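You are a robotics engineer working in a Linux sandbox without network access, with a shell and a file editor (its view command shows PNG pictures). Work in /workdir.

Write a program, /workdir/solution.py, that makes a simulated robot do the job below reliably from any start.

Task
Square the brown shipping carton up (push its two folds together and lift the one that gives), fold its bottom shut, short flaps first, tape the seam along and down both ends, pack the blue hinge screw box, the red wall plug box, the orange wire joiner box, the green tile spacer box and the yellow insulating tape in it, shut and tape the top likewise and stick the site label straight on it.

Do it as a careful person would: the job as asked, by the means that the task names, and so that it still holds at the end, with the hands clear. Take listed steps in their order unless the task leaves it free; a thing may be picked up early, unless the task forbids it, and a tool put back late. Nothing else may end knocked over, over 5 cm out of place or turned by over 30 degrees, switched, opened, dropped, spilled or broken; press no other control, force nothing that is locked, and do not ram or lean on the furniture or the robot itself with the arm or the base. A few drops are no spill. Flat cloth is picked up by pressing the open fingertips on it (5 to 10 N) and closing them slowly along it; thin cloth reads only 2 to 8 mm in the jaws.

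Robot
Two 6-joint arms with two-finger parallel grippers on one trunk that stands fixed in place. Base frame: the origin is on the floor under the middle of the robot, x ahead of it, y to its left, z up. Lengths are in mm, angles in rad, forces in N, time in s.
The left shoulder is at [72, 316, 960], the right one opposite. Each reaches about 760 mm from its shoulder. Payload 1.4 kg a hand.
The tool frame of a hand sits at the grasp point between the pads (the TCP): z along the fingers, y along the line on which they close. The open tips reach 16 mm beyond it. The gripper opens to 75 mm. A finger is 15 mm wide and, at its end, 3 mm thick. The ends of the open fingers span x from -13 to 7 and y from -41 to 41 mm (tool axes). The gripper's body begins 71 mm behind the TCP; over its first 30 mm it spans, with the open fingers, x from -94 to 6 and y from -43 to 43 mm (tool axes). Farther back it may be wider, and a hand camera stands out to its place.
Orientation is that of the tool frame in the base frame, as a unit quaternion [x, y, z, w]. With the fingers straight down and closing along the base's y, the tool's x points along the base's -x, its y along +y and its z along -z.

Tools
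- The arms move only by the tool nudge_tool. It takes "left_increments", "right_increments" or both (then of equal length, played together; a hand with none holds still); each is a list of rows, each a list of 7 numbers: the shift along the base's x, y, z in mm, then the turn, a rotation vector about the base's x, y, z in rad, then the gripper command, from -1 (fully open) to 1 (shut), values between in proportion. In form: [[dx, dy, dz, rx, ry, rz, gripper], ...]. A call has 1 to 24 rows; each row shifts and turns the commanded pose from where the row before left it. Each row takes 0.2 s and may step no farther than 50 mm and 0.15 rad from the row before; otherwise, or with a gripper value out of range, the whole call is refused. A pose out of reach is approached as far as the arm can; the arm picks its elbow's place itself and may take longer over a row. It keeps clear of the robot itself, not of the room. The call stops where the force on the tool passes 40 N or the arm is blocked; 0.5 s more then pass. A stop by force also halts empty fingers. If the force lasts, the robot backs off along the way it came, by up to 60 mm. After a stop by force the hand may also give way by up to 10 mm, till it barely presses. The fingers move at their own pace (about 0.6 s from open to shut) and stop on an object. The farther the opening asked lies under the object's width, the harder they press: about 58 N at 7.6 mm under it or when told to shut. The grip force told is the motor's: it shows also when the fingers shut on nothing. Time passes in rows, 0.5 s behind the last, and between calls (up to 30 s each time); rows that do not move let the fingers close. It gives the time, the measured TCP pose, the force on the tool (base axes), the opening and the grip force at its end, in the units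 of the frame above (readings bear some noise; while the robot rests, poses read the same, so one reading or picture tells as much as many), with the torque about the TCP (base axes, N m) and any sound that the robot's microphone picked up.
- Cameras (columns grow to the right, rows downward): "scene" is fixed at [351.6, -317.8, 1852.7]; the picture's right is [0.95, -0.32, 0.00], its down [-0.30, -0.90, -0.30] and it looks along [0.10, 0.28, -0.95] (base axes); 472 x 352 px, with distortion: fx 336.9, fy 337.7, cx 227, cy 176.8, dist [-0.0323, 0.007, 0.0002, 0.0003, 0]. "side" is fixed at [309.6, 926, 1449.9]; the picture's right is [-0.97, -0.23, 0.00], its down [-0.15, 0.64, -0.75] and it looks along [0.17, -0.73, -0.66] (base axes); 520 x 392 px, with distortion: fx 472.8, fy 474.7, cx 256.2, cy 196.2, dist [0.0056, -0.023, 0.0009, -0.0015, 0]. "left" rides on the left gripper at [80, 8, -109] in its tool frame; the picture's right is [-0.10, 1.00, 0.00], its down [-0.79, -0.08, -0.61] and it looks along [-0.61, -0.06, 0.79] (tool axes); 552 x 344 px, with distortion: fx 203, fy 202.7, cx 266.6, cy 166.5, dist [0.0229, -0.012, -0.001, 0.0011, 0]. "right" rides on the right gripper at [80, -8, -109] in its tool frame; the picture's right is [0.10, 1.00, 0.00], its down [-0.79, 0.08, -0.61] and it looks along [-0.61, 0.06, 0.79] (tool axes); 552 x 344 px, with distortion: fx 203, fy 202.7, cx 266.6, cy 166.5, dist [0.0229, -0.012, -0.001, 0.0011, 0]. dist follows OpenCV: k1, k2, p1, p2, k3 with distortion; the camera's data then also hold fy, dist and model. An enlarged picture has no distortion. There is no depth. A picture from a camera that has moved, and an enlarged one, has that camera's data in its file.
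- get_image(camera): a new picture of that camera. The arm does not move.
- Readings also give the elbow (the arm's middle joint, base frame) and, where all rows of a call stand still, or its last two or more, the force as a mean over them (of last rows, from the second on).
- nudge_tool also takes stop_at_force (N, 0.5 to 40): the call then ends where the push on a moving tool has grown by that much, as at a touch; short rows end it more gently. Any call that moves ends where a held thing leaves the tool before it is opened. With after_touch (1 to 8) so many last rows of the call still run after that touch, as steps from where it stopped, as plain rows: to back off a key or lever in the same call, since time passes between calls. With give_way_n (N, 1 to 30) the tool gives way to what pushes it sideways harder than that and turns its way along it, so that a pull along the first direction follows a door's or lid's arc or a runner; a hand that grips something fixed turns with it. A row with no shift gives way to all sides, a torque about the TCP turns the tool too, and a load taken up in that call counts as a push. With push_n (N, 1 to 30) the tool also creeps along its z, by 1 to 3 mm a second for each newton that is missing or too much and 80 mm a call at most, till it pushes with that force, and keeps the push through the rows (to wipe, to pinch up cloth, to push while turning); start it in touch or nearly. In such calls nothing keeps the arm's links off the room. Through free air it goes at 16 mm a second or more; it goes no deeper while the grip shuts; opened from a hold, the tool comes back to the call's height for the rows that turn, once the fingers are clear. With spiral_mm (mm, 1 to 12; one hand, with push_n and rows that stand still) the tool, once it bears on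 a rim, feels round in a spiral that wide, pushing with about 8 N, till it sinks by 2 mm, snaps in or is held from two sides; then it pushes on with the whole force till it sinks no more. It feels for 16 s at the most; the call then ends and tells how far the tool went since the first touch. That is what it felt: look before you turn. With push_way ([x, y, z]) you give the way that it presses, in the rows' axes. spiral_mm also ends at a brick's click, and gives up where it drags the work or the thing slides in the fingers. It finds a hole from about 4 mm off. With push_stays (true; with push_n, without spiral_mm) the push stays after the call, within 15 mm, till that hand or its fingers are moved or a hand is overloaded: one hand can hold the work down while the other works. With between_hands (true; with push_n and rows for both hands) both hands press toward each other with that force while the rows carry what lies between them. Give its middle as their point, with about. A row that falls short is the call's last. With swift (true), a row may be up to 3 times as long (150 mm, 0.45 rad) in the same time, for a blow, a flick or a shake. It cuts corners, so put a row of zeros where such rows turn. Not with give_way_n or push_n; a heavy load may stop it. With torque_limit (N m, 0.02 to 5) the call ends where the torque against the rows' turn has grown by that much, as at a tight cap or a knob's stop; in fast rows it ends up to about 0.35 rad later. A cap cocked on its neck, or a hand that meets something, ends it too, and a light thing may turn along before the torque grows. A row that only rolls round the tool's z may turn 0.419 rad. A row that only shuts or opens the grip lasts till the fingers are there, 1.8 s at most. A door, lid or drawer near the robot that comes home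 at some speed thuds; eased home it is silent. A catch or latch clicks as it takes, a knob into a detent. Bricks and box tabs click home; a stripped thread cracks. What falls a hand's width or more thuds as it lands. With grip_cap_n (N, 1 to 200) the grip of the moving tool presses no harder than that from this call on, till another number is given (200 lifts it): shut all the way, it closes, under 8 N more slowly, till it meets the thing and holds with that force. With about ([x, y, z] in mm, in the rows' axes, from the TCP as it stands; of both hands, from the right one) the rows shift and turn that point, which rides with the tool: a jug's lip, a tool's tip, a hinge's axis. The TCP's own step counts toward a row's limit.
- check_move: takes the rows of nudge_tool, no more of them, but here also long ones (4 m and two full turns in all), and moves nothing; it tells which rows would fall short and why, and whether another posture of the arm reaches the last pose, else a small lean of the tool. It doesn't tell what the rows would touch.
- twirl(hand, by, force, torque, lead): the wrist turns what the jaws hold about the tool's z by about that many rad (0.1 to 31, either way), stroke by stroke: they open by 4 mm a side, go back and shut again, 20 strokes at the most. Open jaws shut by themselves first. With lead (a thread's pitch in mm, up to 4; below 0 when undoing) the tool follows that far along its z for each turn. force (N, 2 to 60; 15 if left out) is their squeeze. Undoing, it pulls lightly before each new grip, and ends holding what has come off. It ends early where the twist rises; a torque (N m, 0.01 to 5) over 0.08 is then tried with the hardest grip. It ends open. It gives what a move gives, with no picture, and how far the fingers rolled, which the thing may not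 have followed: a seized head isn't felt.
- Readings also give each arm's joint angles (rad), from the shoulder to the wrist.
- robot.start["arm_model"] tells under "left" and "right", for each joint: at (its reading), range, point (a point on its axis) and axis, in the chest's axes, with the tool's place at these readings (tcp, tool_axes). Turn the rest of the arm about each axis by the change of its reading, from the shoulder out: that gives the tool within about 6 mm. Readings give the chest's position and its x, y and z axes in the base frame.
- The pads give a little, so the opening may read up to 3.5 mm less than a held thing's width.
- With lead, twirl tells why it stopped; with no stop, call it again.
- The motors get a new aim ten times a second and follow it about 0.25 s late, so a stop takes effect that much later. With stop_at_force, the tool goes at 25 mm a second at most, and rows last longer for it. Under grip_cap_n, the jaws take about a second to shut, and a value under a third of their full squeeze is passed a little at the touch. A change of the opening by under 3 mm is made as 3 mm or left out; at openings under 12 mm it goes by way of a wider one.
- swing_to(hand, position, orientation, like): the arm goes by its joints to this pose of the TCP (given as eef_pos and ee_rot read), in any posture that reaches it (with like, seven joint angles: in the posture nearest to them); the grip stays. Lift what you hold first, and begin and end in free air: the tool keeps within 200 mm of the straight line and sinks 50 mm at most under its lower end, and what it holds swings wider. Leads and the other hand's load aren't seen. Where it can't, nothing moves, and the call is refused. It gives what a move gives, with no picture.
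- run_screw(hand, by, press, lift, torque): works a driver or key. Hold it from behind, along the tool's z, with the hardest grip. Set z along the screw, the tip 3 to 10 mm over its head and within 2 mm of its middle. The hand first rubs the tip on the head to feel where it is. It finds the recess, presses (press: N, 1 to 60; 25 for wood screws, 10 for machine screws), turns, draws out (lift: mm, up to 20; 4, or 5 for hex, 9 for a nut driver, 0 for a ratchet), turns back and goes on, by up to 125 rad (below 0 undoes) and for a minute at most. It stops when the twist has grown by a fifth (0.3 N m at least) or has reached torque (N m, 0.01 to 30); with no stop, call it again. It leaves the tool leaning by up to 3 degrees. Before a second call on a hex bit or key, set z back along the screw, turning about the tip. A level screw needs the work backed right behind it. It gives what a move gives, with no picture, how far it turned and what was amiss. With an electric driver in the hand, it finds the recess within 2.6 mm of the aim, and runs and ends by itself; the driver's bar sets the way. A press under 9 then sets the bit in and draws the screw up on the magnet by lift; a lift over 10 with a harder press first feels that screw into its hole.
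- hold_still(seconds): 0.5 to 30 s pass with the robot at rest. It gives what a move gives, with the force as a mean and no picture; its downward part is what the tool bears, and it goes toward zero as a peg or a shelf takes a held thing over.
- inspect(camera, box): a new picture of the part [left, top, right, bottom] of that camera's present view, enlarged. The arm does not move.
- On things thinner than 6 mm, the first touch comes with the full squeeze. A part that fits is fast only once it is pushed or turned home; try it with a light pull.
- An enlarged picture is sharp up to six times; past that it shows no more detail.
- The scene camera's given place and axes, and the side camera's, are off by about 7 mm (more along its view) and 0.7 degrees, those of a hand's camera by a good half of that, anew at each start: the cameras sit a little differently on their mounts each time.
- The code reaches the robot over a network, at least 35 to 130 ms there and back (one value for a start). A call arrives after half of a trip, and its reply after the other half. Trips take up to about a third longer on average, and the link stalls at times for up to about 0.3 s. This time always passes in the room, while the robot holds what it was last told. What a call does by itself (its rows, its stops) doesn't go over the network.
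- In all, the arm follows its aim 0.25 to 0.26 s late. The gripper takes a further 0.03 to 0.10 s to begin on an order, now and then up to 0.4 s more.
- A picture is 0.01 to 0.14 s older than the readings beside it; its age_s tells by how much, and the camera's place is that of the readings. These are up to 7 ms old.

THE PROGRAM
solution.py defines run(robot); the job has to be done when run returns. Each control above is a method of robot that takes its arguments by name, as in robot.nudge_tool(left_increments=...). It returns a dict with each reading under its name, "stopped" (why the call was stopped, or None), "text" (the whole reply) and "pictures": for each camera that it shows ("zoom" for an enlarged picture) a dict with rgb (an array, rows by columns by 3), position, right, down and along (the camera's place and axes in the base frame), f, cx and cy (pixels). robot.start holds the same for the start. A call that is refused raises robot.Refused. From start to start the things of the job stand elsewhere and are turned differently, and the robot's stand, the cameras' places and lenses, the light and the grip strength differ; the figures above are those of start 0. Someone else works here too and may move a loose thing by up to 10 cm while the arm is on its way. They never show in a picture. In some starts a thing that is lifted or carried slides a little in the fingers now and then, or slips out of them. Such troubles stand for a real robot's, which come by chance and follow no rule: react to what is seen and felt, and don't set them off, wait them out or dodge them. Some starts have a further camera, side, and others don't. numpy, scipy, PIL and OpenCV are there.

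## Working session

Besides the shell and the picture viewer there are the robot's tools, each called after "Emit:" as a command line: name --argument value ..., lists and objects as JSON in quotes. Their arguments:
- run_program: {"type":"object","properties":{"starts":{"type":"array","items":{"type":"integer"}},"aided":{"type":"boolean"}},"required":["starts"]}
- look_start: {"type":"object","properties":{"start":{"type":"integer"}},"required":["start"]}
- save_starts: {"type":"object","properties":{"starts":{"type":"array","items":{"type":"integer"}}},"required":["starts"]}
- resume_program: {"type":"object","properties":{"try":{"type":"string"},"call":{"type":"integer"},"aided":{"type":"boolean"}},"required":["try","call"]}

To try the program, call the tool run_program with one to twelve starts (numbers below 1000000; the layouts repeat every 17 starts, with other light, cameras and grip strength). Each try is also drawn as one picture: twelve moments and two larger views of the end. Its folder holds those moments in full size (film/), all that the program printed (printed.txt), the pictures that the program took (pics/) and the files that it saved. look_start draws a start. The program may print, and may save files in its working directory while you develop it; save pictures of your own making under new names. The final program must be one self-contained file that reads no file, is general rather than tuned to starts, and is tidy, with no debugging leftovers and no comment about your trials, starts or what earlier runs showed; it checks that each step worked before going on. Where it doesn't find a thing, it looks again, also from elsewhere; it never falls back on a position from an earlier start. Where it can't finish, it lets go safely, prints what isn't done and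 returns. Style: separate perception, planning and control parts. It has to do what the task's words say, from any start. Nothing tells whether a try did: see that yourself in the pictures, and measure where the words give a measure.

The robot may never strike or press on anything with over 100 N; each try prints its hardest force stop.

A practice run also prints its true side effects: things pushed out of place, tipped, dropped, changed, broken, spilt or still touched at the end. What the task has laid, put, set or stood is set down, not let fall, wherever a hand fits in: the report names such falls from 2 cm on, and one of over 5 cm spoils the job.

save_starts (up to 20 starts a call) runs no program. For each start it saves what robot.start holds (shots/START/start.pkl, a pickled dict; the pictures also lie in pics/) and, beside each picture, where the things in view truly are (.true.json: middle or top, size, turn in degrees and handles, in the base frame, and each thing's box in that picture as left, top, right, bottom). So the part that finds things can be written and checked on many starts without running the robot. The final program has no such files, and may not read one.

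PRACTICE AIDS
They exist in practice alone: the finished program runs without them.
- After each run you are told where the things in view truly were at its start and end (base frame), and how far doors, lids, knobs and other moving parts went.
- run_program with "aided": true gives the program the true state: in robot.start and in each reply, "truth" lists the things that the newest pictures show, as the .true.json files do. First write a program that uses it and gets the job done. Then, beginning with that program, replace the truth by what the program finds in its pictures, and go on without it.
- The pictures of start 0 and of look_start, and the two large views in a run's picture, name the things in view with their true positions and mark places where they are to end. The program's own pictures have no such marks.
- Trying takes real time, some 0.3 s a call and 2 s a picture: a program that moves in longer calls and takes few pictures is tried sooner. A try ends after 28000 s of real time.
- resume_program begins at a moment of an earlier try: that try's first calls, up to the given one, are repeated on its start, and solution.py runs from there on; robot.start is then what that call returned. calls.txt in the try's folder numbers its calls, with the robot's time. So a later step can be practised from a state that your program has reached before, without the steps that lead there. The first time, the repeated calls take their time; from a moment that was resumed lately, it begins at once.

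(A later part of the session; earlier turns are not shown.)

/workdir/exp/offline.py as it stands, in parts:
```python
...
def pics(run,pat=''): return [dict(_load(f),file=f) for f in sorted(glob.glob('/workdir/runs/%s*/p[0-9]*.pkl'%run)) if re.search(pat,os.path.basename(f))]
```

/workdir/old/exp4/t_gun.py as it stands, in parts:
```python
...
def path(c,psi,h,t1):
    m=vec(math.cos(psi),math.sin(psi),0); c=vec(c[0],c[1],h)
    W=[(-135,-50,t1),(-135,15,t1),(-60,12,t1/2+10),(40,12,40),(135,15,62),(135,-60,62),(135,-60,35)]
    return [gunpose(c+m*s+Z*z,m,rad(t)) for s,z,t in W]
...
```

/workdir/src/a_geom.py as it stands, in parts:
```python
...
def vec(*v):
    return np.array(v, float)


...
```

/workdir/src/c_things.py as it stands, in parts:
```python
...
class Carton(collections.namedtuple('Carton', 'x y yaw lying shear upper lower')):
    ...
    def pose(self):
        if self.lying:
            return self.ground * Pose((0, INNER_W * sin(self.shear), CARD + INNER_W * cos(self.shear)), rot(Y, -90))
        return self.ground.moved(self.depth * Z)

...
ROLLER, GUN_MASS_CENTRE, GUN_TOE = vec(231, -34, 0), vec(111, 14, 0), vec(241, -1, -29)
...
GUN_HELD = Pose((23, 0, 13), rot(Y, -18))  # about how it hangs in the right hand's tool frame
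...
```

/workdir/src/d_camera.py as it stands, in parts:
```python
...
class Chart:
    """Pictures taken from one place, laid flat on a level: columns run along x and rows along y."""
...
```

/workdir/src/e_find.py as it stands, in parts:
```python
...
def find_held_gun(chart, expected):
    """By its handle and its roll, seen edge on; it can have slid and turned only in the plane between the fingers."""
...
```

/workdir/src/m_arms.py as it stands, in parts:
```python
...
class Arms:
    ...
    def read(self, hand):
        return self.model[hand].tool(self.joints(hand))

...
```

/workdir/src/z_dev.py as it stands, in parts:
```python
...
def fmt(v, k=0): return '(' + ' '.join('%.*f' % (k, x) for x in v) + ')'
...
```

Emit:
run_program --starts '[3,5,8,12,13,15,16]' --aided true

```text
start 3: the program ran to its end; ended at 241 s after 226 calls; force stops 0; side effects: none; picture: runs/075_start3/film.png
truly, at the start (base frame, mm): brown shipping carton middle [405.0, -25.0, 742.0], turned -73.0 degrees; blue hinge screw box middle [632.0, 261.0, 759.0], turned 175.0 degrees; brown shipping carton inside top [362.0, -38.0, 828.0], turned -73.0 degrees; red wall plug box middle [317.0, 290.0, 760.0], turned 79.0 degrees; orange wire joiner box middle [415.0, 285.0, 758.0], turned -32.0 degrees; green tile spacer box middle [428.0, 180.0, 757.0], turned 72.0 degrees; yellow insulating tape middle [676.0, 352.0, 749.0], turned 29.0 degrees; site label middle [512.0, -556.0, 815.0], turned -129.0 degrees; brown shipping carton left wall middle [395.0, 9.0, 749.0], turned to 2.0 degrees (shut 90.0, open 0.0); brown shipping carton left top flap middle [481.0, 35.0, 749.0], turned to 0.0 degrees (shut 90.0, open 0.0); brown shipping carton left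 bottom flap middle [309.0, -18.0, 749.0], turned to 0.0 degrees (shut 90.0, open 0.0); brown shipping carton front top flap middle [495.0, 3.0, 742.0], turned to 0.0 degrees (shut 90.0, open 0.0); brown shipping carton right bottom flap middle [380.0, -247.0, 745.0], turned to -0.0 degrees (shut 90.0, open 0.0); brown shipping carton front bottom flap middle [315.0, -53.0, 742.0], turned to 0.0 degrees (shut 90.0, open 0.0); brown shipping carton back bottom flap middle [366.0, -215.0, 752.0], turned to 0.0 degrees (shut 90.0, open 0.0); red tape gun middle [530.0, -385.0, 769.0], turned 10.0 degrees
truly, at the end (base frame, mm): brown shipping carton middle [405.0, -25.0, 742.0], turned -73.0 degrees; blue hinge screw box middle [632.0, 261.0, 759.0], turned 175.0 degrees; brown shipping carton inside top [362.0, -38.0, 828.0], turned -73.0 degrees; red wall plug box middle [317.0, 290.0, 760.0], turned 79.0 degrees; orange wire joiner box middle [415.0, 285.0, 758.0], turned -32.0 degrees; green tile spacer box middle [428.0, 180.0, 757.0], turned 72.0 degrees; yellow insulating tape middle [676.0, 352.0, 749.0], turned 29.0 degrees; site label middle [512.0, -556.0, 815.0], turned -129.0 degrees; label feeder middle [532.0, -572.0, 777.0], turned -129.0 degrees; red tape gun middle [520.0, -386.0, 789.0], turned 6.0 degrees; brown shipping carton back bottom flap middle [366.0, -215.0, 752.0], turned to 0.0 degrees (shut 90.0, open 0.0)
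truly, parts that move: brown shipping carton left wall turns from 90 (shut) to 0 (open) degrees: 2 at the start, 2 to 2 on the way, 2 at the end; brown shipping carton left top flap turns from 90 (shut) to 0 (open) degrees: 0 at the start, 0 to 0 on the way, 0 at the end; brown shipping carton left bottom flap turns from 90 (shut) to 0 (open) degrees: 0 at the start, 0 to 0 on the way, 0 at the end; brown shipping carton front top flap turns from 90 (shut) to 0 (open) degrees: 0 at the start, 0 to 0 on the way, 0 at the end; brown shipping carton right bottom flap turns from 90 (shut) to 0 (open) degrees: -0 at the start, -0 to -0 on the way, -0 at the end; brown shipping carton front bottom flap turns from 90 (shut) to 0 (open) degrees: 0 at the start, 0 to 0 on the way, 0 at the end; brown shipping carton back bottom flap turns from 90 (shut) to 0 (open) degrees: 0 at the start, 0 to 0 on the way, 0 at the end; brown shipping carton back wall turns from 90 (shut) to 0 (open) degrees: 178 at the start, 178 to 178 on the way, 178 at the end
gave up at 0 finding the things the tape gun is not to be found

start 5: the program ran to its end; ended at 335 s after 317 calls; force stops 0; side effects: none; picture: runs/075_start5/film.png
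truly, at the start (base frame, mm): brown shipping carton middle [370.0, 0.0, 742.0], turned -90.0 degrees; blue hinge screw box middle [293.0, 357.0, 759.0], turned 36.0 degrees; brown shipping carton inside top [325.0, 0.0, 828.0], turned -90.0 degrees; red wall plug box middle [255.0, 186.0, 760.0], turned 117.0 degrees; orange wire joiner box middle [459.0, 380.0, 758.0], turned -22.0 degrees; green tile spacer box middle [366.0, 179.0, 757.0], turned -135.0 degrees; yellow insulating tape middle [540.0, 229.0, 749.0], turned -3.0 degrees; site label middle [290.0, -515.0, 815.0], turned -90.0 degrees; brown shipping carton back bottom flap middle [276.0, -170.0, 752.0], turned to 0.0 degrees (shut 90.0, open 0.0); brown shipping carton back wall middle [370.0, -170.0, 752.0], turned to 178.0 degrees (shut 90.0, open 0.0); brown shipping carton front bottom flap middle [276.0, 0.0, 742.0], turned to 0.0 degrees (shut 90.0, open 0.0); brown shipping carton left bottom flap middle [280.0, 35.0, 749.0], turned to 0.0 degrees (shut 90.0, open 0.0); brown shipping carton left wall middle [370.0, 35.0, 749.0], turned to 2.0 degrees (shut 90.0, open 0.0); brown shipping carton back top flap middle [464.0, -170.0, 752.0], turned to 0.0 degrees (shut 90.0, open 0.0); brown shipping carton front top flap middle [464.0, 0.0, 742.0], turned to 0.0 degrees (shut 90.0, open 0.0); brown shipping carton left top flap middle [460.0, 35.0, 749.0], turned to 0.0 degrees (shut 90.0, open 0.0)
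truly, at the end (base frame, mm): blue hinge screw box middle [293.0, 357.0, 759.0], turned 36.0 degrees; brown shipping carton inside top [325.0, 0.0, 828.0], turned -90.0 degrees; red wall plug box middle [255.0, 186.0, 760.0], turned 117.0 degrees; orange wire joiner box middle [459.0, 380.0, 758.0], turned -22.0 degrees; green tile spacer box middle [366.0, 179.0, 757.0], turned -135.0 degrees; yellow insulating tape middle [540.0, 229.0, 749.0], turned -3.0 degrees; site label middle [290.0, -515.0, 815.0], turned -90.0 degrees; label feeder middle [316.0, -515.0, 777.0], turned -90.0 degrees; red tape gun middle [398.0, -386.0, 769.0], turned 2.0 degrees
truly, parts that move: brown shipping carton back bottom flap turns from 90 (shut) to 0 (open) degrees: 0 at the start, 0 to 0 on the way, 0 at the end; brown shipping carton back wall turns from 90 (shut) to 0 (open) degrees: 178 at the start, 178 to 178 on the way, 178 at the end; brown shipping carton front bottom flap turns from 90 (shut) to 0 (open) degrees: 0 at the start, 0 to 0 on the way, 0 at the end; brown shipping carton left bottom flap turns from 90 (shut) to 0 (open) degrees: 0 at the start, 0 to 0 on the way, 0 at the end; brown shipping carton left wall turns from 90 (shut) to 0 (open) degrees: 2 at the start, 2 to 2 on the way, 2 at the end; brown shipping carton back top flap turns from 90 (shut) to 0 (open) degrees: 0 at the start, 0 to 0 on the way, 0 at the end; brown shipping carton front top flap turns from 90 (shut) to 0 (open) degrees: 0 at the start, 0 to 0 on the way, 0 at the end; brown shipping carton left top flap turns from 90 (shut) to 0 (open) degrees: 0 at the start, 0 to 0 on the way, 0 at the end
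reached the end, cpu 27

start 8: the program ran to its end; ended at 345 s after 303 calls; force stops 0; side effects: none; picture: runs/075_start8/film.png
truly, at the start (base frame, mm): brown shipping carton middle [470.0, 0.0, 742.0], turned -90.0 degrees; blue hinge screw box middle [334.0, 324.0, 759.0], turned 128.0 degrees; brown shipping carton inside top [425.0, 0.0, 828.0], turned -90.0 degrees; red wall plug box middle [338.0, 191.0, 760.0], turned 36.0 degrees; orange wire joiner box middle [647.0, 234.0, 758.0], turned 154.0 degrees; green tile spacer box middle [455.0, 246.0, 757.0], turned -9.0 degrees; yellow insulating tape middle [480.0, 332.0, 749.0], turned 23.0 degrees; site label middle [390.0, -515.0, 815.0], turned -90.0 degrees; brown shipping carton back bottom flap middle [376.0, -170.0, 752.0], turned to 0.0 degrees (shut 90.0, open 0.0); brown shipping carton front bottom flap middle [376.0, 0.0, 742.0], turned to 0.0 degrees (shut 90.0, open 0.0); brown shipping carton back wall middle [470.0, -170.0, 752.0], turned to 178.0 degrees (shut 90.0, open 0.0); brown shipping carton left bottom flap middle [380.0, 35.0, 749.0], turned to 0.0 degrees (shut 90.0, open 0.0); brown shipping carton left wall middle [470.0, 35.0, 749.0], turned to 2.0 degrees (shut 90.0, open 0.0); brown shipping carton back top flap middle [564.0, -170.0, 752.0], turned to 0.0 degrees (shut 90.0, open 0.0); brown shipping carton right top flap middle [560.0, -205.0, 745.0], turned to -0.0 degrees (shut 90.0, open 0.0); brown shipping carton left top flap middle [560.0, 35.0, 749.0], turned to 0.0 degrees (shut 90.0, open 0.0)
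truly, at the end (base frame, mm): brown shipping carton middle [470.0, 0.0, 742.0], turned -90.0 degrees; blue hinge screw box middle [334.0, 324.0, 759.0], turned 128.0 degrees; brown shipping carton inside top [425.0, 0.0, 828.0], turned -90.0 degrees; red wall plug box middle [338.0, 191.0, 760.0], turned 36.0 degrees; orange wire joiner box middle [647.0, 234.0, 758.0], turned 154.0 degrees; green tile spacer box middle [455.0, 246.0, 757.0], turned -9.0 degrees; yellow insulating tape middle [480.0, 332.0, 749.0], turned 23.0 degrees; site label middle [390.0, -515.0, 815.0], turned -90.0 degrees; label feeder middle [416.0, -515.0, 777.0], turned -90.0 degrees; red tape gun middle [497.0, -379.0, 769.0], turned 3.0 degrees
truly, parts that move: brown shipping carton back bottom flap turns from 90 (shut) to 0 (open) degrees: 0 at the start, 0 to 0 on the way, 0 at the end; brown shipping carton front bottom flap turns from 90 (shut) to 0 (open) degrees: 0 at the start, 0 to 0 on the way, 0 at the end; brown shipping carton back wall turns from 90 (shut) to 0 (open) degrees: 178 at the start, 178 to 178 on the way, 178 at the end; brown shipping carton left bottom flap turns from 90 (shut) to 0 (open) degrees: 0 at the start, 0 to 0 on the way, 0 at the end; brown shipping carton left wall turns from 90 (shut) to 0 (open) degrees: 2 at the start, 2 to 2 on the way, 2 at the end; brown shipping carton back top flap turns from 90 (shut) to 0 (open) degrees: 0 at the start, 0 to 0 on the way, 0 at the end; brown shipping carton right top flap turns from 90 (shut) to 0 (open) degrees: -0 at the start, -0 to -0 on the way, -0 at the end; brown shipping carton left top flap turns from 90 (shut) to 0 (open) degrees: 0 at the start, 0 to 0 on the way, 0 at the end
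reached the end, cpu 27

start 12: the program ran to its end; ended at 339 s after 319 calls; force stops 0; side effects: none; picture: runs/075_start12/film.png
truly, at the start (base frame, mm): brown shipping carton middle [377.0, 121.0, 742.0], turned -75.0 degrees; blue hinge screw box middle [359.0, 471.0, 759.0], turned 131.0 degrees; brown shipping carton inside top [334.0, 110.0, 828.0], turned -75.0 degrees; red wall plug box middle [513.0, 355.0, 760.0], turned -79.0 degrees; orange wire joiner box middle [508.0, 530.0, 758.0], turned 128.0 degrees; green tile spacer box middle [638.0, 459.0, 757.0], turned -112.0 degrees; yellow insulating tape middle [354.0, 373.0, 749.0], turned 176.0 degrees; site label middle [490.0, -396.0, 815.0], turned -81.0 degrees; brown shipping carton back bottom flap middle [329.0, -67.0, 752.0], turned to 0.0 degrees (shut 90.0, open 0.0); brown shipping carton front bottom flap middle [286.0, 97.0, 742.0], turned to 0.0 degrees (shut 90.0, open 0.0); brown shipping carton left bottom flap middle [281.0, 132.0, 749.0], turned to 0.0 degrees (shut 90.0, open 0.0); brown shipping carton back wall middle [420.0, -44.0, 752.0], turned to 178.0 degrees (shut 90.0, open 0.0); brown shipping carton left wall middle [368.0, 155.0, 749.0], turned to 2.0 degrees (shut 90.0, open 0.0); brown shipping carton left top flap middle [456.0, 177.0, 749.0], turned to 0.0 degrees (shut 90.0, open 0.0); brown shipping carton back top flap middle [511.0, -20.0, 752.0], turned to 0.0 degrees (shut 90.0, open 0.0); brown shipping carton front top flap middle [468.0, 144.0, 742.0], turned to 0.0 degrees (shut 90.0, open 0.0)
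truly, at the end (base frame, mm): brown shipping carton middle [377.0, 121.0, 742.0], turned -75.0 degrees; blue hinge screw box middle [359.0, 471.0, 759.0], turned 131.0 degrees; brown shipping carton inside top [334.0, 110.0, 828.0], turned -75.0 degrees; red wall plug box middle [513.0, 355.0, 760.0], turned -79.0 degrees; orange wire joiner box middle [508.0, 530.0, 758.0], turned 128.0 degrees; green tile spacer box middle [638.0, 459.0, 757.0], turned -112.0 degrees; yellow insulating tape middle [354.0, 373.0, 749.0], turned 176.0 degrees; site label middle [490.0, -396.0, 815.0], turned -81.0 degrees; label feeder middle [515.0, -392.0, 777.0], turned -81.0 degrees
truly, parts that move: brown shipping carton back bottom flap turns from 90 (shut) to 0 (open) degrees: 0 at the start, 0 to 0 on the way, 0 at the end; brown shipping carton front bottom flap turns from 90 (shut) to 0 (open) degrees: 0 at the start, 0 to 0 on the way, 0 at the end; brown shipping carton left bottom flap turns from 90 (shut) to 0 (open) degrees: 0 at the start, 0 to 0 on the way, 0 at the end; brown shipping carton back wall turns from 90 (shut) to 0 (open) degrees: 178 at the start, 178 to 178 on the way, 178 at the end; brown shipping carton left wall turns from 90 (shut) to 0 (open) degrees: 2 at the start, 2 to 2 on the way, 2 at the end; brown shipping carton left top flap turns from 90 (shut) to 0 (open) degrees: 0 at the start, 0 to 0 on the way, 0 at the end; brown shipping carton back top flap turns from 90 (shut) to 0 (open) degrees: 0 at the start, 0 to 0 on the way, 0 at the end; brown shipping carton front top flap turns from 90 (shut) to 0 (open) degrees: 0 at the start, 0 to 0 on the way, 0 at the end
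reached the end, cpu 30

start 13: the program ran to its end; ended at 359 s after 331 calls; force stops 0; side effects: none; picture: runs/075_start13/film.png
truly, at the start (base frame, mm): brown shipping carton middle [370.0, 0.0, 742.0], turned -90.0 degrees; blue hinge screw box middle [246.0, 322.0, 759.0], turned -175.0 degrees; brown shipping carton inside top [325.0, 0.0, 828.0], turned -90.0 degrees; red wall plug box middle [274.0, 216.0, 760.0], turned -159.0 degrees; orange wire joiner box middle [346.0, 375.0, 758.0], turned 93.0 degrees; green tile spacer box middle [393.0, 260.0, 757.0], turned -102.0 degrees; yellow insulating tape middle [517.0, 308.0, 749.0], turned -164.0 degrees; site label middle [290.0, -515.0, 815.0], turned -90.0 degrees; brown shipping carton back bottom flap middle [276.0, -170.0, 752.0], turned to 0.0 degrees (shut 90.0, open 0.0); brown shipping carton front bottom flap middle [276.0, 0.0, 742.0], turned to 0.0 degrees (shut 90.0, open 0.0); brown shipping carton left bottom flap middle [280.0, 35.0, 749.0], turned to 0.0 degrees (shut 90.0, open 0.0); brown shipping carton back wall middle [370.0, -170.0, 752.0], turned to 178.0 degrees (shut 90.0, open 0.0); brown shipping carton right bottom flap middle [280.0, -205.0, 745.0], turned to -0.0 degrees (shut 90.0, open 0.0); brown shipping carton left wall middle [370.0, 35.0, 749.0], turned to 2.0 degrees (shut 90.0, open 0.0); brown shipping carton right wall middle [370.0, -205.0, 745.0], turned to 2.0 degrees (shut 90.0, open 0.0); brown shipping carton left top flap middle [460.0, 35.0, 749.0], turned to 0.0 degrees (shut 90.0, open 0.0)
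truly, at the end (base frame, mm): blue hinge screw box middle [246.0, 322.0, 759.0], turned -175.0 degrees; brown shipping carton inside top [325.0, 0.0, 828.0], turned -90.0 degrees; red wall plug box middle [274.0, 216.0, 760.0], turned -159.0 degrees; orange wire joiner box middle [346.0, 375.0, 758.0], turned 93.0 degrees; green tile spacer box middle [393.0, 260.0, 757.0], turned -102.0 degrees; yellow insulating tape middle [517.0, 308.0, 749.0], turned -164.0 degrees; site label middle [290.0, -515.0, 815.0], turned -90.0 degrees; label feeder middle [316.0, -515.0, 777.0], turned -90.0 degrees; red tape gun middle [396.0, -384.0, 769.0], turned 2.0 degrees; brown shipping carton right bottom flap middle [280.0, -205.0, 745.0], turned to -0.0 degrees (shut 90.0, open 0.0)
truly, parts that move: brown shipping carton back bottom flap turns from 90 (shut) to 0 (open) degrees: 0 at the start, 0 to 0 on the way, 0 at the end; brown shipping carton front bottom flap turns from 90 (shut) to 0 (open) degrees: 0 at the start, 0 to 0 on the way, 0 at the end; brown shipping carton left bottom flap turns from 90 (shut) to 0 (open) degrees: 0 at the start, 0 to 0 on the way, 0 at the end; brown shipping carton back wall turns from 90 (shut) to 0 (open) degrees: 178 at the start, 178 to 178 on the way, 178 at the end; brown shipping carton right bottom flap turns from 90 (shut) to 0 (open) degrees: -0 at the start, -0 to -0 on the way, -0 at the end; brown shipping carton left wall turns from 90 (shut) to 0 (open) degrees: 2 at the start, 2 to 2 on the way, 2 at the end; brown shipping carton right wall turns from 90 (shut) to 0 (open) degrees: 2 at the start, 2 to 2 on the way, 2 at the end; brown shipping carton left top flap turns from 90 (shut) to 0 (open) degrees: 0 at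 the start, 0 to 0 on the way, 0 at the end
reached the end, cpu 30

start 15: the program ran to its end; ended at 352 s after 339 calls; force stops 0; side effects: none; picture: runs/075_start15/film.png
truly, at the start (base frame, mm): brown shipping carton middle [404.0, -20.0, 742.0], turned -103.0 degrees; blue hinge screw box middle [299.0, 359.0, 759.0], turned 53.0 degrees; brown shipping carton inside top [361.0, -10.0, 828.0], turned -103.0 degrees; red wall plug box middle [407.0, 364.0, 760.0], turned -74.0 degrees; orange wire joiner box middle [536.0, 200.0, 758.0], turned 97.0 degrees; green tile spacer box middle [339.0, 230.0, 757.0], turned 58.0 degrees; yellow insulating tape middle [555.0, 367.0, 749.0], turned -28.0 degrees; site label middle [403.0, -553.0, 815.0], turned -109.0 degrees; label feeder middle [428.0, -561.0, 777.0], turned -109.0 degrees; brown shipping carton right wall middle [360.0, -220.0, 745.0], turned to 2.0 degrees (shut 90.0, open 0.0); brown shipping carton right bottom flap middle [272.0, -200.0, 745.0], turned to -0.0 degrees (shut 90.0, open 0.0); brown shipping carton left bottom flap middle [324.0, 34.0, 749.0], turned to 0.0 degrees (shut 90.0, open 0.0); brown shipping carton right top flap middle [447.0, -240.0, 745.0], turned to -0.0 degrees (shut 90.0, open 0.0); brown shipping carton back wall middle [367.0, -186.0, 752.0], turned to 178.0 degrees (shut 90.0, open 0.0); red tape gun middle [523.0, -356.0, 769.0], turned 0.0 degrees; brown shipping carton back bottom flap middle [276.0, -165.0, 752.0], turned to 0.0 degrees (shut 90.0, open 0.0)
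truly, at the end (base frame, mm): brown shipping carton middle [404.0, -20.0, 742.0], turned -103.0 degrees; blue hinge screw box middle [299.0, 359.0, 759.0], turned 53.0 degrees; brown shipping carton inside top [361.0, -10.0, 828.0], turned -103.0 degrees; red wall plug box middle [407.0, 364.0, 760.0], turned -74.0 degrees; orange wire joiner box middle [536.0, 200.0, 758.0], turned 97.0 degrees; green tile spacer box middle [339.0, 230.0, 757.0], turned 58.0 degrees; yellow insulating tape middle [555.0, 367.0, 749.0], turned -28.0 degrees; site label middle [403.0, -553.0, 815.0], turned -109.0 degrees; label feeder middle [428.0, -561.0, 777.0], turned -109.0 degrees; red tape gun middle [526.0, -363.0, 769.0], turned -1.0 degrees
truly, parts that move: brown shipping carton right wall turns from 90 (shut) to 0 (open) degrees: 2 at the start, 2 to 2 on the way, 2 at the end; brown shipping carton right bottom flap turns from 90 (shut) to 0 (open) degrees: -0 at the start, -0 to -0 on the way, -0 at the end; brown shipping carton left bottom flap turns from 90 (shut) to 0 (open) degrees: 0 at the start, 0 to 0 on the way, 0 at the end; brown shipping carton right top flap turns from 90 (shut) to 0 (open) degrees: -0 at the start, -0 to -0 on the way, -0 at the end; brown shipping carton back wall turns from 90 (shut) to 0 (open) degrees: 178 at the start, 178 to 178 on the way, 178 at the end; brown shipping carton back bottom flap turns from 90 (shut) to 0 (open) degrees: 0 at the start, 0 to 0 on the way, 0 at the end; brown shipping carton back top flap turns from 90 (shut) to 0 (open) degrees: 0 at the start, 0 to 0 on the way, 0 at the end; brown shipping carton left wall turns from 90 (shut) to 0 (open) degrees: 2 at the start, 2 to 2 on the way, 2 at the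 end
reached the end, cpu 29

start 16: the program ran to its end; ended at 353 s after 336 calls; force stops 0; side effects: none; picture: runs/075_start16/film.png
truly, at the start (base frame, mm): brown shipping carton middle [520.0, 50.0, 742.0], turned -90.0 degrees; blue hinge screw box middle [462.0, 410.0, 759.0], turned 132.0 degrees; brown shipping carton inside top [475.0, 50.0, 828.0], turned -90.0 degrees; red wall plug box middle [440.0, 245.0, 760.0], turned -2.0 degrees; orange wire joiner box middle [567.0, 318.0, 758.0], turned 176.0 degrees; green tile spacer box middle [672.0, 232.0, 757.0], turned 41.0 degrees; yellow insulating tape middle [634.0, 423.0, 749.0], turned -103.0 degrees; site label middle [440.0, -465.0, 815.0], turned -90.0 degrees; brown shipping carton back bottom flap middle [426.0, -120.0, 752.0], turned to 0.0 degrees (shut 90.0, open 0.0); brown shipping carton right bottom flap middle [430.0, -155.0, 745.0], turned to -0.0 degrees (shut 90.0, open 0.0); brown shipping carton front bottom flap middle [426.0, 50.0, 742.0], turned to 0.0 degrees (shut 90.0, open 0.0); brown shipping carton back wall middle [520.0, -120.0, 752.0], turned to 178.0 degrees (shut 90.0, open 0.0); brown shipping carton left bottom flap middle [430.0, 85.0, 749.0], turned to 0.0 degrees (shut 90.0, open 0.0); brown shipping carton right wall middle [520.0, -155.0, 745.0], turned to 2.0 degrees (shut 90.0, open 0.0); brown shipping carton left wall middle [520.0, 85.0, 749.0], turned to 2.0 degrees (shut 90.0, open 0.0); brown shipping carton back top flap middle [614.0, -120.0, 752.0], turned to 0.0 degrees (shut 90.0, open 0.0)
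truly, at the end (base frame, mm): brown shipping carton middle [520.0, 50.0, 742.0], turned -90.0 degrees; blue hinge screw box middle [462.0, 410.0, 759.0], turned 132.0 degrees; brown shipping carton inside top [475.0, 50.0, 828.0], turned -90.0 degrees; red wall plug box middle [440.0, 245.0, 760.0], turned -2.0 degrees; orange wire joiner box middle [567.0, 318.0, 758.0], turned 176.0 degrees; green tile spacer box middle [672.0, 232.0, 757.0], turned 41.0 degrees; yellow insulating tape middle [634.0, 423.0, 749.0], turned -103.0 degrees; site label middle [440.0, -465.0, 815.0], turned -90.0 degrees; label feeder middle [466.0, -465.0, 777.0], turned -90.0 degrees
truly, parts that move: brown shipping carton back bottom flap turns from 90 (shut) to 0 (open) degrees: 0 at the start, 0 to 0 on the way, 0 at the end; brown shipping carton right bottom flap turns from 90 (shut) to 0 (open) degrees: -0 at the start, -0 to -0 on the way, -0 at the end; brown shipping carton front bottom flap turns from 90 (shut) to 0 (open) degrees: 0 at the start, 0 to 0 on the way, 0 at the end; brown shipping carton back wall turns from 90 (shut) to 0 (open) degrees: 178 at the start, 178 to 178 on the way, 178 at the end; brown shipping carton left bottom flap turns from 90 (shut) to 0 (open) degrees: 0 at the start, 0 to 0 on the way, 0 at the end; brown shipping carton right wall turns from 90 (shut) to 0 (open) degrees: 2 at the start, 2 to 2 on the way, 2 at the end; brown shipping carton left wall turns from 90 (shut) to 0 (open) degrees: 2 at the start, 2 to 2 on the way, 2 at the end; brown shipping carton back top flap turns from 90 (shut) to 0 (open) degrees: 0 at the start, 0 to 0 on the way, 0 at the end
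reached the end, cpu 29
```

```bash
cd /workdir && export OMP_NUM_THREADS=1 && ./lg 075 0 0 'RESULT|TROUBLE|GAVE|stopped|heard|CHECK|step failed' | cut -c1-150; ./lg 075_3 0 0 'gun' | tail -22 | head -16 | cut -c1-140; cat > exp/t11.py <<'E'
exec(open('/workdir/exp/offline.py').read())
R=[]
for run in sorted(glob.glob('/workdir/runs/%s*'%sys.argv[1])):
  o=[]
  for a in pics(os.path.basename(run),'held_gun_scene')[::int(sys.argv[2])]:
    if os.path.basename(run) not in a['file']+'/' : continue
    tool=a['tools']['right']; g=tool*GUN_HELD; c=g*GUN_MASS_CENTRE; ch=Chart([a['view']],c[:2]-190,c[:2]+190,c[2],1.0)
    f=find_held_gun(ch,g); t=a['truth']['red tape gun']
    if not f.pose: o.append('none'); continue
    e0=f.pose.p-t['handles'][0]; e1=f.pose*vec(90,17,0)-t['centre']; R.append((*e0,*e1,f.misfit))
    o.append('m%.1f %s%s'%(f.misfit,fmt(e0),fmt(e1)))
  print(run[-7:],*o[:5])
R=np.array(R); print(R.mean(0),R.std(0))
E
python3 exp/t11.py 075 2
```

```text
##### 075_start12
   !! TROUBLE at held_gun:5 the tape gun does not show in the hand
   !! TROUBLE at held_gun:5 the tape gun does not show in the hand
RESULT cap 9: x 23 zc 5.5 pitch -18.0 | off home (-1 -3 0) 0.9
   !! TROUBLE at held_gun:5 the tape gun does not show in the hand
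   !! TROUBLE at held_gun:5 the tape gun does not show in the hand
RESULT cap 12: x 23 zc 5.5 pitch -18.0 | off home (-3 -3 0) 1.0
   !! TROUBLE at held_gun:5 the tape gun does not show in the hand
   !! TROUBLE at held_gun:5 the tape gun does not show in the hand
RESULT cap 9: x 23 zc 5.5 pitch -18.0 | off home (-3 -5 0) 0.7
   !! TROUBLE at held_gun:5 the tape gun does not show in the hand
   !! TROUBLE at held_gun:5 the tape gun does not show in the hand
RESULT cap 12: x 23 zc 5.5 pitch -18.0 | off home (-8 -3 0) 0.9
   !! TROUBLE at held_gun:5 the tape gun does not show in the hand
   !! TROUBLE at held_gun:5 the tape gun does not show in the hand
RESULT cap 9: x 23 zc 5.5 pitch -18.0 | off home (-2 -7 0) 0.7
##### 075_start13
   !! TROUBLE at held_gun:5 the tape gun does not show in the hand
   !! TROUBLE at held_gun:5 the tape gun does not show in the hand
RESULT cap 9: x 23 zc 5.5 pitch -18.0 | off home (6 -6 0) 1.1
   !! TROUBLE at held_gun:5 the tape gun does not show in the hand
   !! TROUBLE at held_gun:5 the tape gun does not show in the hand
RESULT cap 12: x 23 zc 5.5 pitch -18.0 | off home (0 -8 0) -0.0
   !! TROUBLE at held_gun:5 the tape gun does not show in the hand
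   !! TROUBLE at held_gun:5 the tape gun does not show in the hand
RESULT cap 9: x 23 zc 5.5 pitch -18.0 | off home (5 -7 0) 0.9
   !! TROUBLE at held_gun:5 the tape gun does not show in the hand
   !! TROUBLE at held_gun:5 the tape gun does not show in the hand
RESULT cap 12: x 23 zc 5.5 pitch -18.0 | off home (1 -8 0) 0.3
   !! TROUBLE at held_gun:5 the tape gun does not show in the hand
   !! TROUBLE at held_gun:5 the tape gun does not show in the hand
RESULT cap 9: x 23 zc 5.5 pitch -18.0 | off home (4 -8 0) 0.4
##### 075_start15
#82 take_gun:5 R(485 -376 914) e(-133 0 -85) F(-1 0 0) w9.5 stopped in row 16 (right hand): the held thing left the tool; the commanded pose is now th
   !! TROUBLE at held_gun:5 the tape gun does not show in the hand
   !! TROUBLE at held_gun:5 the tape gun does not show in the hand
RESULT cap 9: x 23 zc 5.5 pitch -18.0 | off home (1 -7 0) 0.6
   !! TROUBLE at held_gun:5 the tape gun does not show in the hand
   !! TROUBLE at held_gun:5 the tape gun does not show in the hand
RESULT cap 12: x 23 zc 5.5 pitch -18.0 | off home (1 -8 0) -0.5
   !! TROUBLE at held_gun:5 the tape gun does not show in the hand
   !! TROUBLE at held_gun:5 the tape gun does not show in the hand
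RESULT cap 9: x 23 zc 5.5 pitch -18.0 | off home (4 -6 0) 0.8
   !! TROUBLE at held_gun:5 the tape gun does not show in the hand
   !! TROUBLE at held_gun:5 the tape gun does not show in the hand
RESULT cap 12: x 23 zc 5.5 pitch -18.0 | off home (5 -4 0) 0.3
   !! TROUBLE at held_gun:5 the tape gun does not show in the hand
   !! TROUBLE at held_gun:5 the tape gun does not show in the hand
RESULT cap 9: x 23 zc 5.5 pitch -18.0 | off home (2 -5 0) 0.1
##### 075_start16
   !! TROUBLE at held_gun:5 the tape gun does not show in the hand
   !! TROUBLE at held_gun:5 the tape gun does not show in the hand
RESULT cap 9: x 23 zc 5.5 pitch -18.0 | off home (2 -6 0) 0.1
   !! TROUBLE at held_gun:5 the tape gun does not show in the hand
   !! TROUBLE at held_gun:5 the tape gun does not show in the hand
RESULT cap 12: x 23 zc 5.5 pitch -18.0 | off home (-4 -7 0) 0.2
#178 take_gun:5 R(436 -363 808) e(-202 -11 -191) F(2 0 -1) w9.3 stopped in row 5 (right hand): the held thing left the tool; the commanded pose is now
   !! TROUBLE at held_gun:5 the tape gun does not show in the hand
   !! TROUBLE at held_gun:5 the tape gun does not show in the hand
RESULT cap 9: x 23 zc 5.5 pitch -18.0 | off home (2 -8 0) 0.2
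   !! TROUBLE at held_gun:5 the tape gun does not show in the hand
   !! TROUBLE at held_gun:5 the tape gun does not show in the hand
RESULT cap 12: x 23 zc 5.5 pitch -18.0 | off home (1 -6 0) 0.1
   !! TROUBLE at held_gun:5 the tape gun does not show in the hand
   !! TROUBLE at held_gun:5 the tape gun does not show in the hand
RESULT cap 9: x 23 zc 5.5 pitch -18.0 | off home (-1 -6 0) 0.3
##### 075_start3
   !! TROUBLE at held_gun:5 the tape gun does not show in the hand
RESULT cap 9: x 28 zc 16.6 pitch -15.2 | off home (11 -7 0) 0.0
#126 take_gun:5 R(632 -402 1034) e(1 -4 34) F(-1 0 0) w0.0 stopped in row 10 (right hand): the held thing left the tool; the commanded pose is now the
   !! TROUBLE at sight_gun:5 the tape gun is not to be found
   !! TROUBLE at sight_gun:5 the tape gun is not to be found
   !! TROUBLE at sight_gun:5 the tape gun is not to be found
GAVE UP the tape gun is not to be found
##### 075_start5
   !! TROUBLE at held_gun:5 the tape gun does not show in the hand
   !! TROUBLE at held_gun:5 the tape gun does not show in the hand
RESULT cap 9: x 23 zc 5.5 pitch -18.0 | off home (4 -6 0) 0.6
   !! TROUBLE at held_gun:5 the tape gun does not show in the hand
   !! TROUBLE at held_gun:5 the tape gun does not show in the hand
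RESULT cap 12: x 23 zc 5.5 pitch -18.0 | off home (4 -8 0) 0.3
   !! TROUBLE at held_gun:5 the tape gun does not show in the hand
   !! TROUBLE at held_gun:5 the tape gun does not show in the hand
RESULT cap 9: x 23 zc 5.5 pitch -18.0 | off home (5 -5 0) 0.9
   !! TROUBLE at held_gun:5 the tape gun does not show in the hand
   !! TROUBLE at held_gun:5 the tape gun does not show in the hand
RESULT cap 12: x 23 zc 5.5 pitch -18.0 | off home (2 -5 0) 1.0
   !! TROUBLE at held_gun:5 the tape gun does not show in the hand
   !! TROUBLE at held_gun:5 the tape gun does not show in the hand
RESULT cap 9: x 23 zc 5.5 pitch -18.0 | off home (6 -6 0) 0.0
##### 075_start8
   !! TROUBLE at held_gun:5 the tape gun does not show in the hand
   !! TROUBLE at held_gun:5 the tape gun does not show in the hand
RESULT cap 9: x 23 zc 5.5 pitch -18.0 | off home (11 -4 0) 1.0
RESULT cap 12: x 25 zc 13.0 pitch -18.8 | off home (3 -6 0) 0.8
   !! TROUBLE at held_gun:5 the tape gun does not show in the hand
   !! TROUBLE at held_gun:5 the tape gun does not show in the hand
RESULT cap 9: x 23 zc 5.5 pitch -18.0 | off home (10 -6 0) 0.6
   !! TROUBLE at held_gun:5 the tape gun does not show in the hand
   !! TROUBLE at held_gun:5 the tape gun does not show in the hand
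RESULT cap 12: x 23 zc 5.5 pitch -18.0 | off home (4 -5 0) 0.7
   !! TROUBLE at held_gun:5 the tape gun does not show in the hand
   !! TROUBLE at held_gun:5 the tape gun does not show in the hand
RESULT cap 9: x 23 zc 5.5 pitch -18.0 | off home (6 -4 0) 0.9
#94 put_gun_back:6 R(618 -392 1004) e(-1 -2 5) F(0 -1 -3) w21.8
#96 put_gun_back:8 R(618 -392 1005) e(-1 -2 5) F(0 0 -3) w22.0
#98 put_gun_back:9 R(452 -427 866) e(37 -2 109) F(-4 0 -1) w22.3
#100 put_gun_back:9 R(421 -432 768) e(6 -7 11) F(1 -2 4) w22.0
#102 put_gun_back:14 R(420 -433 769) e(5 -8 12) F(0 1 0) w44.0
#104 put_gun_back:15 R(413 -426 845) e(-2 -1 -2) F(-1 0 0) w44.0
#106 sight_gun:2 R(414 -426 846) e(-1 -1 -1) F(0 -1 0) w75.0
#108 sight_gun:6 R(415 -426 879) e(-1 -1 -1) F(-1 0 -1) w75.0
#111 sight_gun:6 R(427 -432 881) e(-1 1 1) F(-4 2 -1) w75.0
#114 grip_gun:2 R(427 -433 880) e(0 -1 0) F(0 0 0) w44.9
#116 grip_gun:3 R(424 -435 800) e(0 0 2) F(1 0 1) w44.9
#118 grip_gun:4 R(425 -435 798) e(0 0 2) F(1 -1 1) w44.9
#120 grip_gun:5 R(425 -435 762) e(1 0 4) F(0 0 1) w44.9
#122 grip_gun:8 R(424 -435 760) e(0 -1 2) F(1 0 0) w22.0
#124 take_gun:5 R(531 -417 946) e(-101 -19 -54) F(1 0 -1) w22.0
#126 take_gun:5 R(632 -402 1034) e(1 -4 34) F(-1 0 0) w0.0 stopped in row 10 (right hand): the held thing left the tool; the commanded pose 
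start12 m9.0 (7 8 -0)(4 5 1) m11.1 (7 8 -1)(4 5 0) m12.3 (13 -5 3)(9 -8 4) m11.2 (7 8 -1)(5 4 -1) m15.0 (4 8 1)(3 5 1)
start13 m14.7 (1 23 -2)(1 20 -3) m15.5 (1 23 -2)(1 20 -2) m14.8 (-2 24 -3)(0 20 -4) m15.3 (0 23 -2)(1 19 -2) m15.8 (2 10 1)(1 7 0)
start15 m14.9 (5 6 -4)(2 2 -2) m12.2 (1 22 -6)(0 18 -5) m14.5 (5 7 -4)(3 3 -2) m12.1 (2 21 -6)(1 18 -5) m14.7 (5 6 -3)(2 2 -3)
start16 m15.0 (1 15 -0)(2 11 0) m9.3 (5 7 -1)(4 4 0) m9.2 (5 5 1)(3 1 2) m15.8 (5 4 0)(3 1 0) m9.1 (6 7 2)(3 4 2)
_start3 m5.7 (4 7 -0)(2 4 -0)
_start5 m14.9 (4 8 0)(3 5 1) m10.8 (7 8 -1)(4 5 1) m15.0 (7 9 -1)(4 5 1) m10.7 (6 9 -0)(4 7 1) m16.3 (5 8 0)(4 5 1)
_start8 m11.2 (-2 22 -3)(-1 19 0) m6.4 (2 7 -0)(-1 4 3) m10.7 (-1 23 -4)(-1 19 -0) m11.7 (-2 23 -3)(-2 18 0) m11.7 (-1 23 -2)(-1 19 -0)
[ 3.5 12.1 -1.3  2.3  8.7 -0.3 12.5] [3.3 7.8 2.1 2.2 7.7 2.  2.8]
```

```bash
cd /workdir; wc -l src/*; cat exp/t11.py; cat src/h_eyes.py | head -150
```

```text
   161 src/a_geom.py
   112 src/b_robot.py
   111 src/c_things.py
   107 src/d_camera.py
   101 src/e_find.py
   134 src/f_edges.py
   109 src/g_calib.py
    63 src/h_eyes.py
   137 src/j_route.py
   331 src/k_poses.py
   124 src/m_arms.py
   108 src/n_work.py
   580 src/p_steps.py
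    57 src/q_run.py
   187 src/z_dev.py
  2422 total
exec(open('/workdir/exp/offline.py').read())
R=[]
for run in sorted(glob.glob('/workdir/runs/%s*'%sys.argv[1])):
  o=[]
  for a in pics(os.path.basename(run),'held_gun_scene')[::int(sys.argv[2])]:
    if os.path.basename(run) not in a['file']+'/' : continue
    tool=a['tools']['right']; g=tool*GUN_HELD; c=g*GUN_MASS_CENTRE; ch=Chart([a['view']],c[:2]-190,c[:2]+190,c[2],1.0)
    f=find_held_gun(ch,g); t=a['truth']['red tape gun']
    if not f.pose: o.append('none'); continue
    e0=f.pose.p-t['handles'][0]; e1=f.pose*vec(90,17,0)-t['centre']; R.append((*e0,*e1,f.misfit))
    o.append('m%.1f %s%s'%(f.misfit,fmt(e0),fmt(e1)))
  print(run[-7:],*o[:5])
R=np.array(R); print(R.mean(0),R.std(0))


# ======================================================================================
# PERCEPTION: taking pictures
# ======================================================================================
class Eyes:
    """Takes pictures and finds the things in them. `body` tells where the arms are."""

    def __init__(self, robot, body):
        self.robot, self.body = robot, body
        self.lenses = {camera: View(robot.start['pictures'][camera]) for camera in ('scene', *HANDS)}
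        self.scene = self.lenses['scene'].pose

    def place(self, camera):
        return self.scene if camera == 'scene' else self.body.read(camera) * self.body.model[camera].mount

    def picture(self, camera, points=None):
        """A camera's whole picture, or the part of it that holds the points, enlarged."""
        pose = self.place(camera)
        if points is None:
            return View(self.robot.get_image(camera=camera)['pictures'][camera], pose)
        box = self.lenses[camera].seen_from(pose).window(points)
        return View(self.robot.inspect(camera=camera, box=box)['pictures']['zoom'], pose)

    def survey(self):
        """The scene camera's picture, then enlarged parts of it that cover the work."""
        tiles = [corners((340, 430, 0)) + (x, y, TABLE_Z) for x in (350, 650) for y in (400, -400, 0)]
        return [self.picture('scene', points) for points in [None] + tiles]

    def chart(self, camera, centre, reach, z=TABLE_Z):
        """A new chart of the surroundings of a point."""
        around = corners((2 * reach, 2 * reach, 0)) + (*centre[:2], z)
        view = self.picture(camera, around if camera == 'scene' else None)
        return Chart([view], around[0, :2], around[-1, :2], z, step=1.0)

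    def hidden(self):
        """Balls round what of the robot may hide a thing from the scene camera."""
        return np.vstack([self.body.balls(hand) for hand in HANDS])

    def carton(self, guesses):
        """The carton in the likeliest of the states that it may be in; it is sought farther afield if none fits well."""
        hidden = self.hidden()

        def views(cartons, margin):
            points = np.vstack([box.corners() for carton in cartons for box in carton.boxes()])
            return [self.picture('scene', np.vstack([points + margin, points - margin]))]

        close = views(guesses, 25)
        fits = [fit_carton(close, guess, hidden) for guess in guesses]
        carton, score = max(fits, key=lambda fit: fit[1] + 0.1 * (fit is fits[0] and fit[0].lying))
        if score < 1:
            elsewhere = search_carton(views(guesses, 110), guesses, hidden)
            carton, score = max((carton, score), fit_carton(views([elsewhere], 25), elsewhere, hidden, 10), key=lambda fit: fit[1])
        require(score > 0.8, 'the carton is not to be made out')
        return carton

    def held_gun(self):
        """The tape gun in the frame of the hand that shows it."""
        tool = self.body.read('right')
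        middle = tool * GUN_HELD * GUN_MASS_CENTRE
        pose, misfit = find_held_gun(self.chart('scene', middle, 190, middle[2]), tool * GUN_HELD)
        require(misfit < 8, 'the tape gun does not show in the hand')
        return tool.inv() * pose
```

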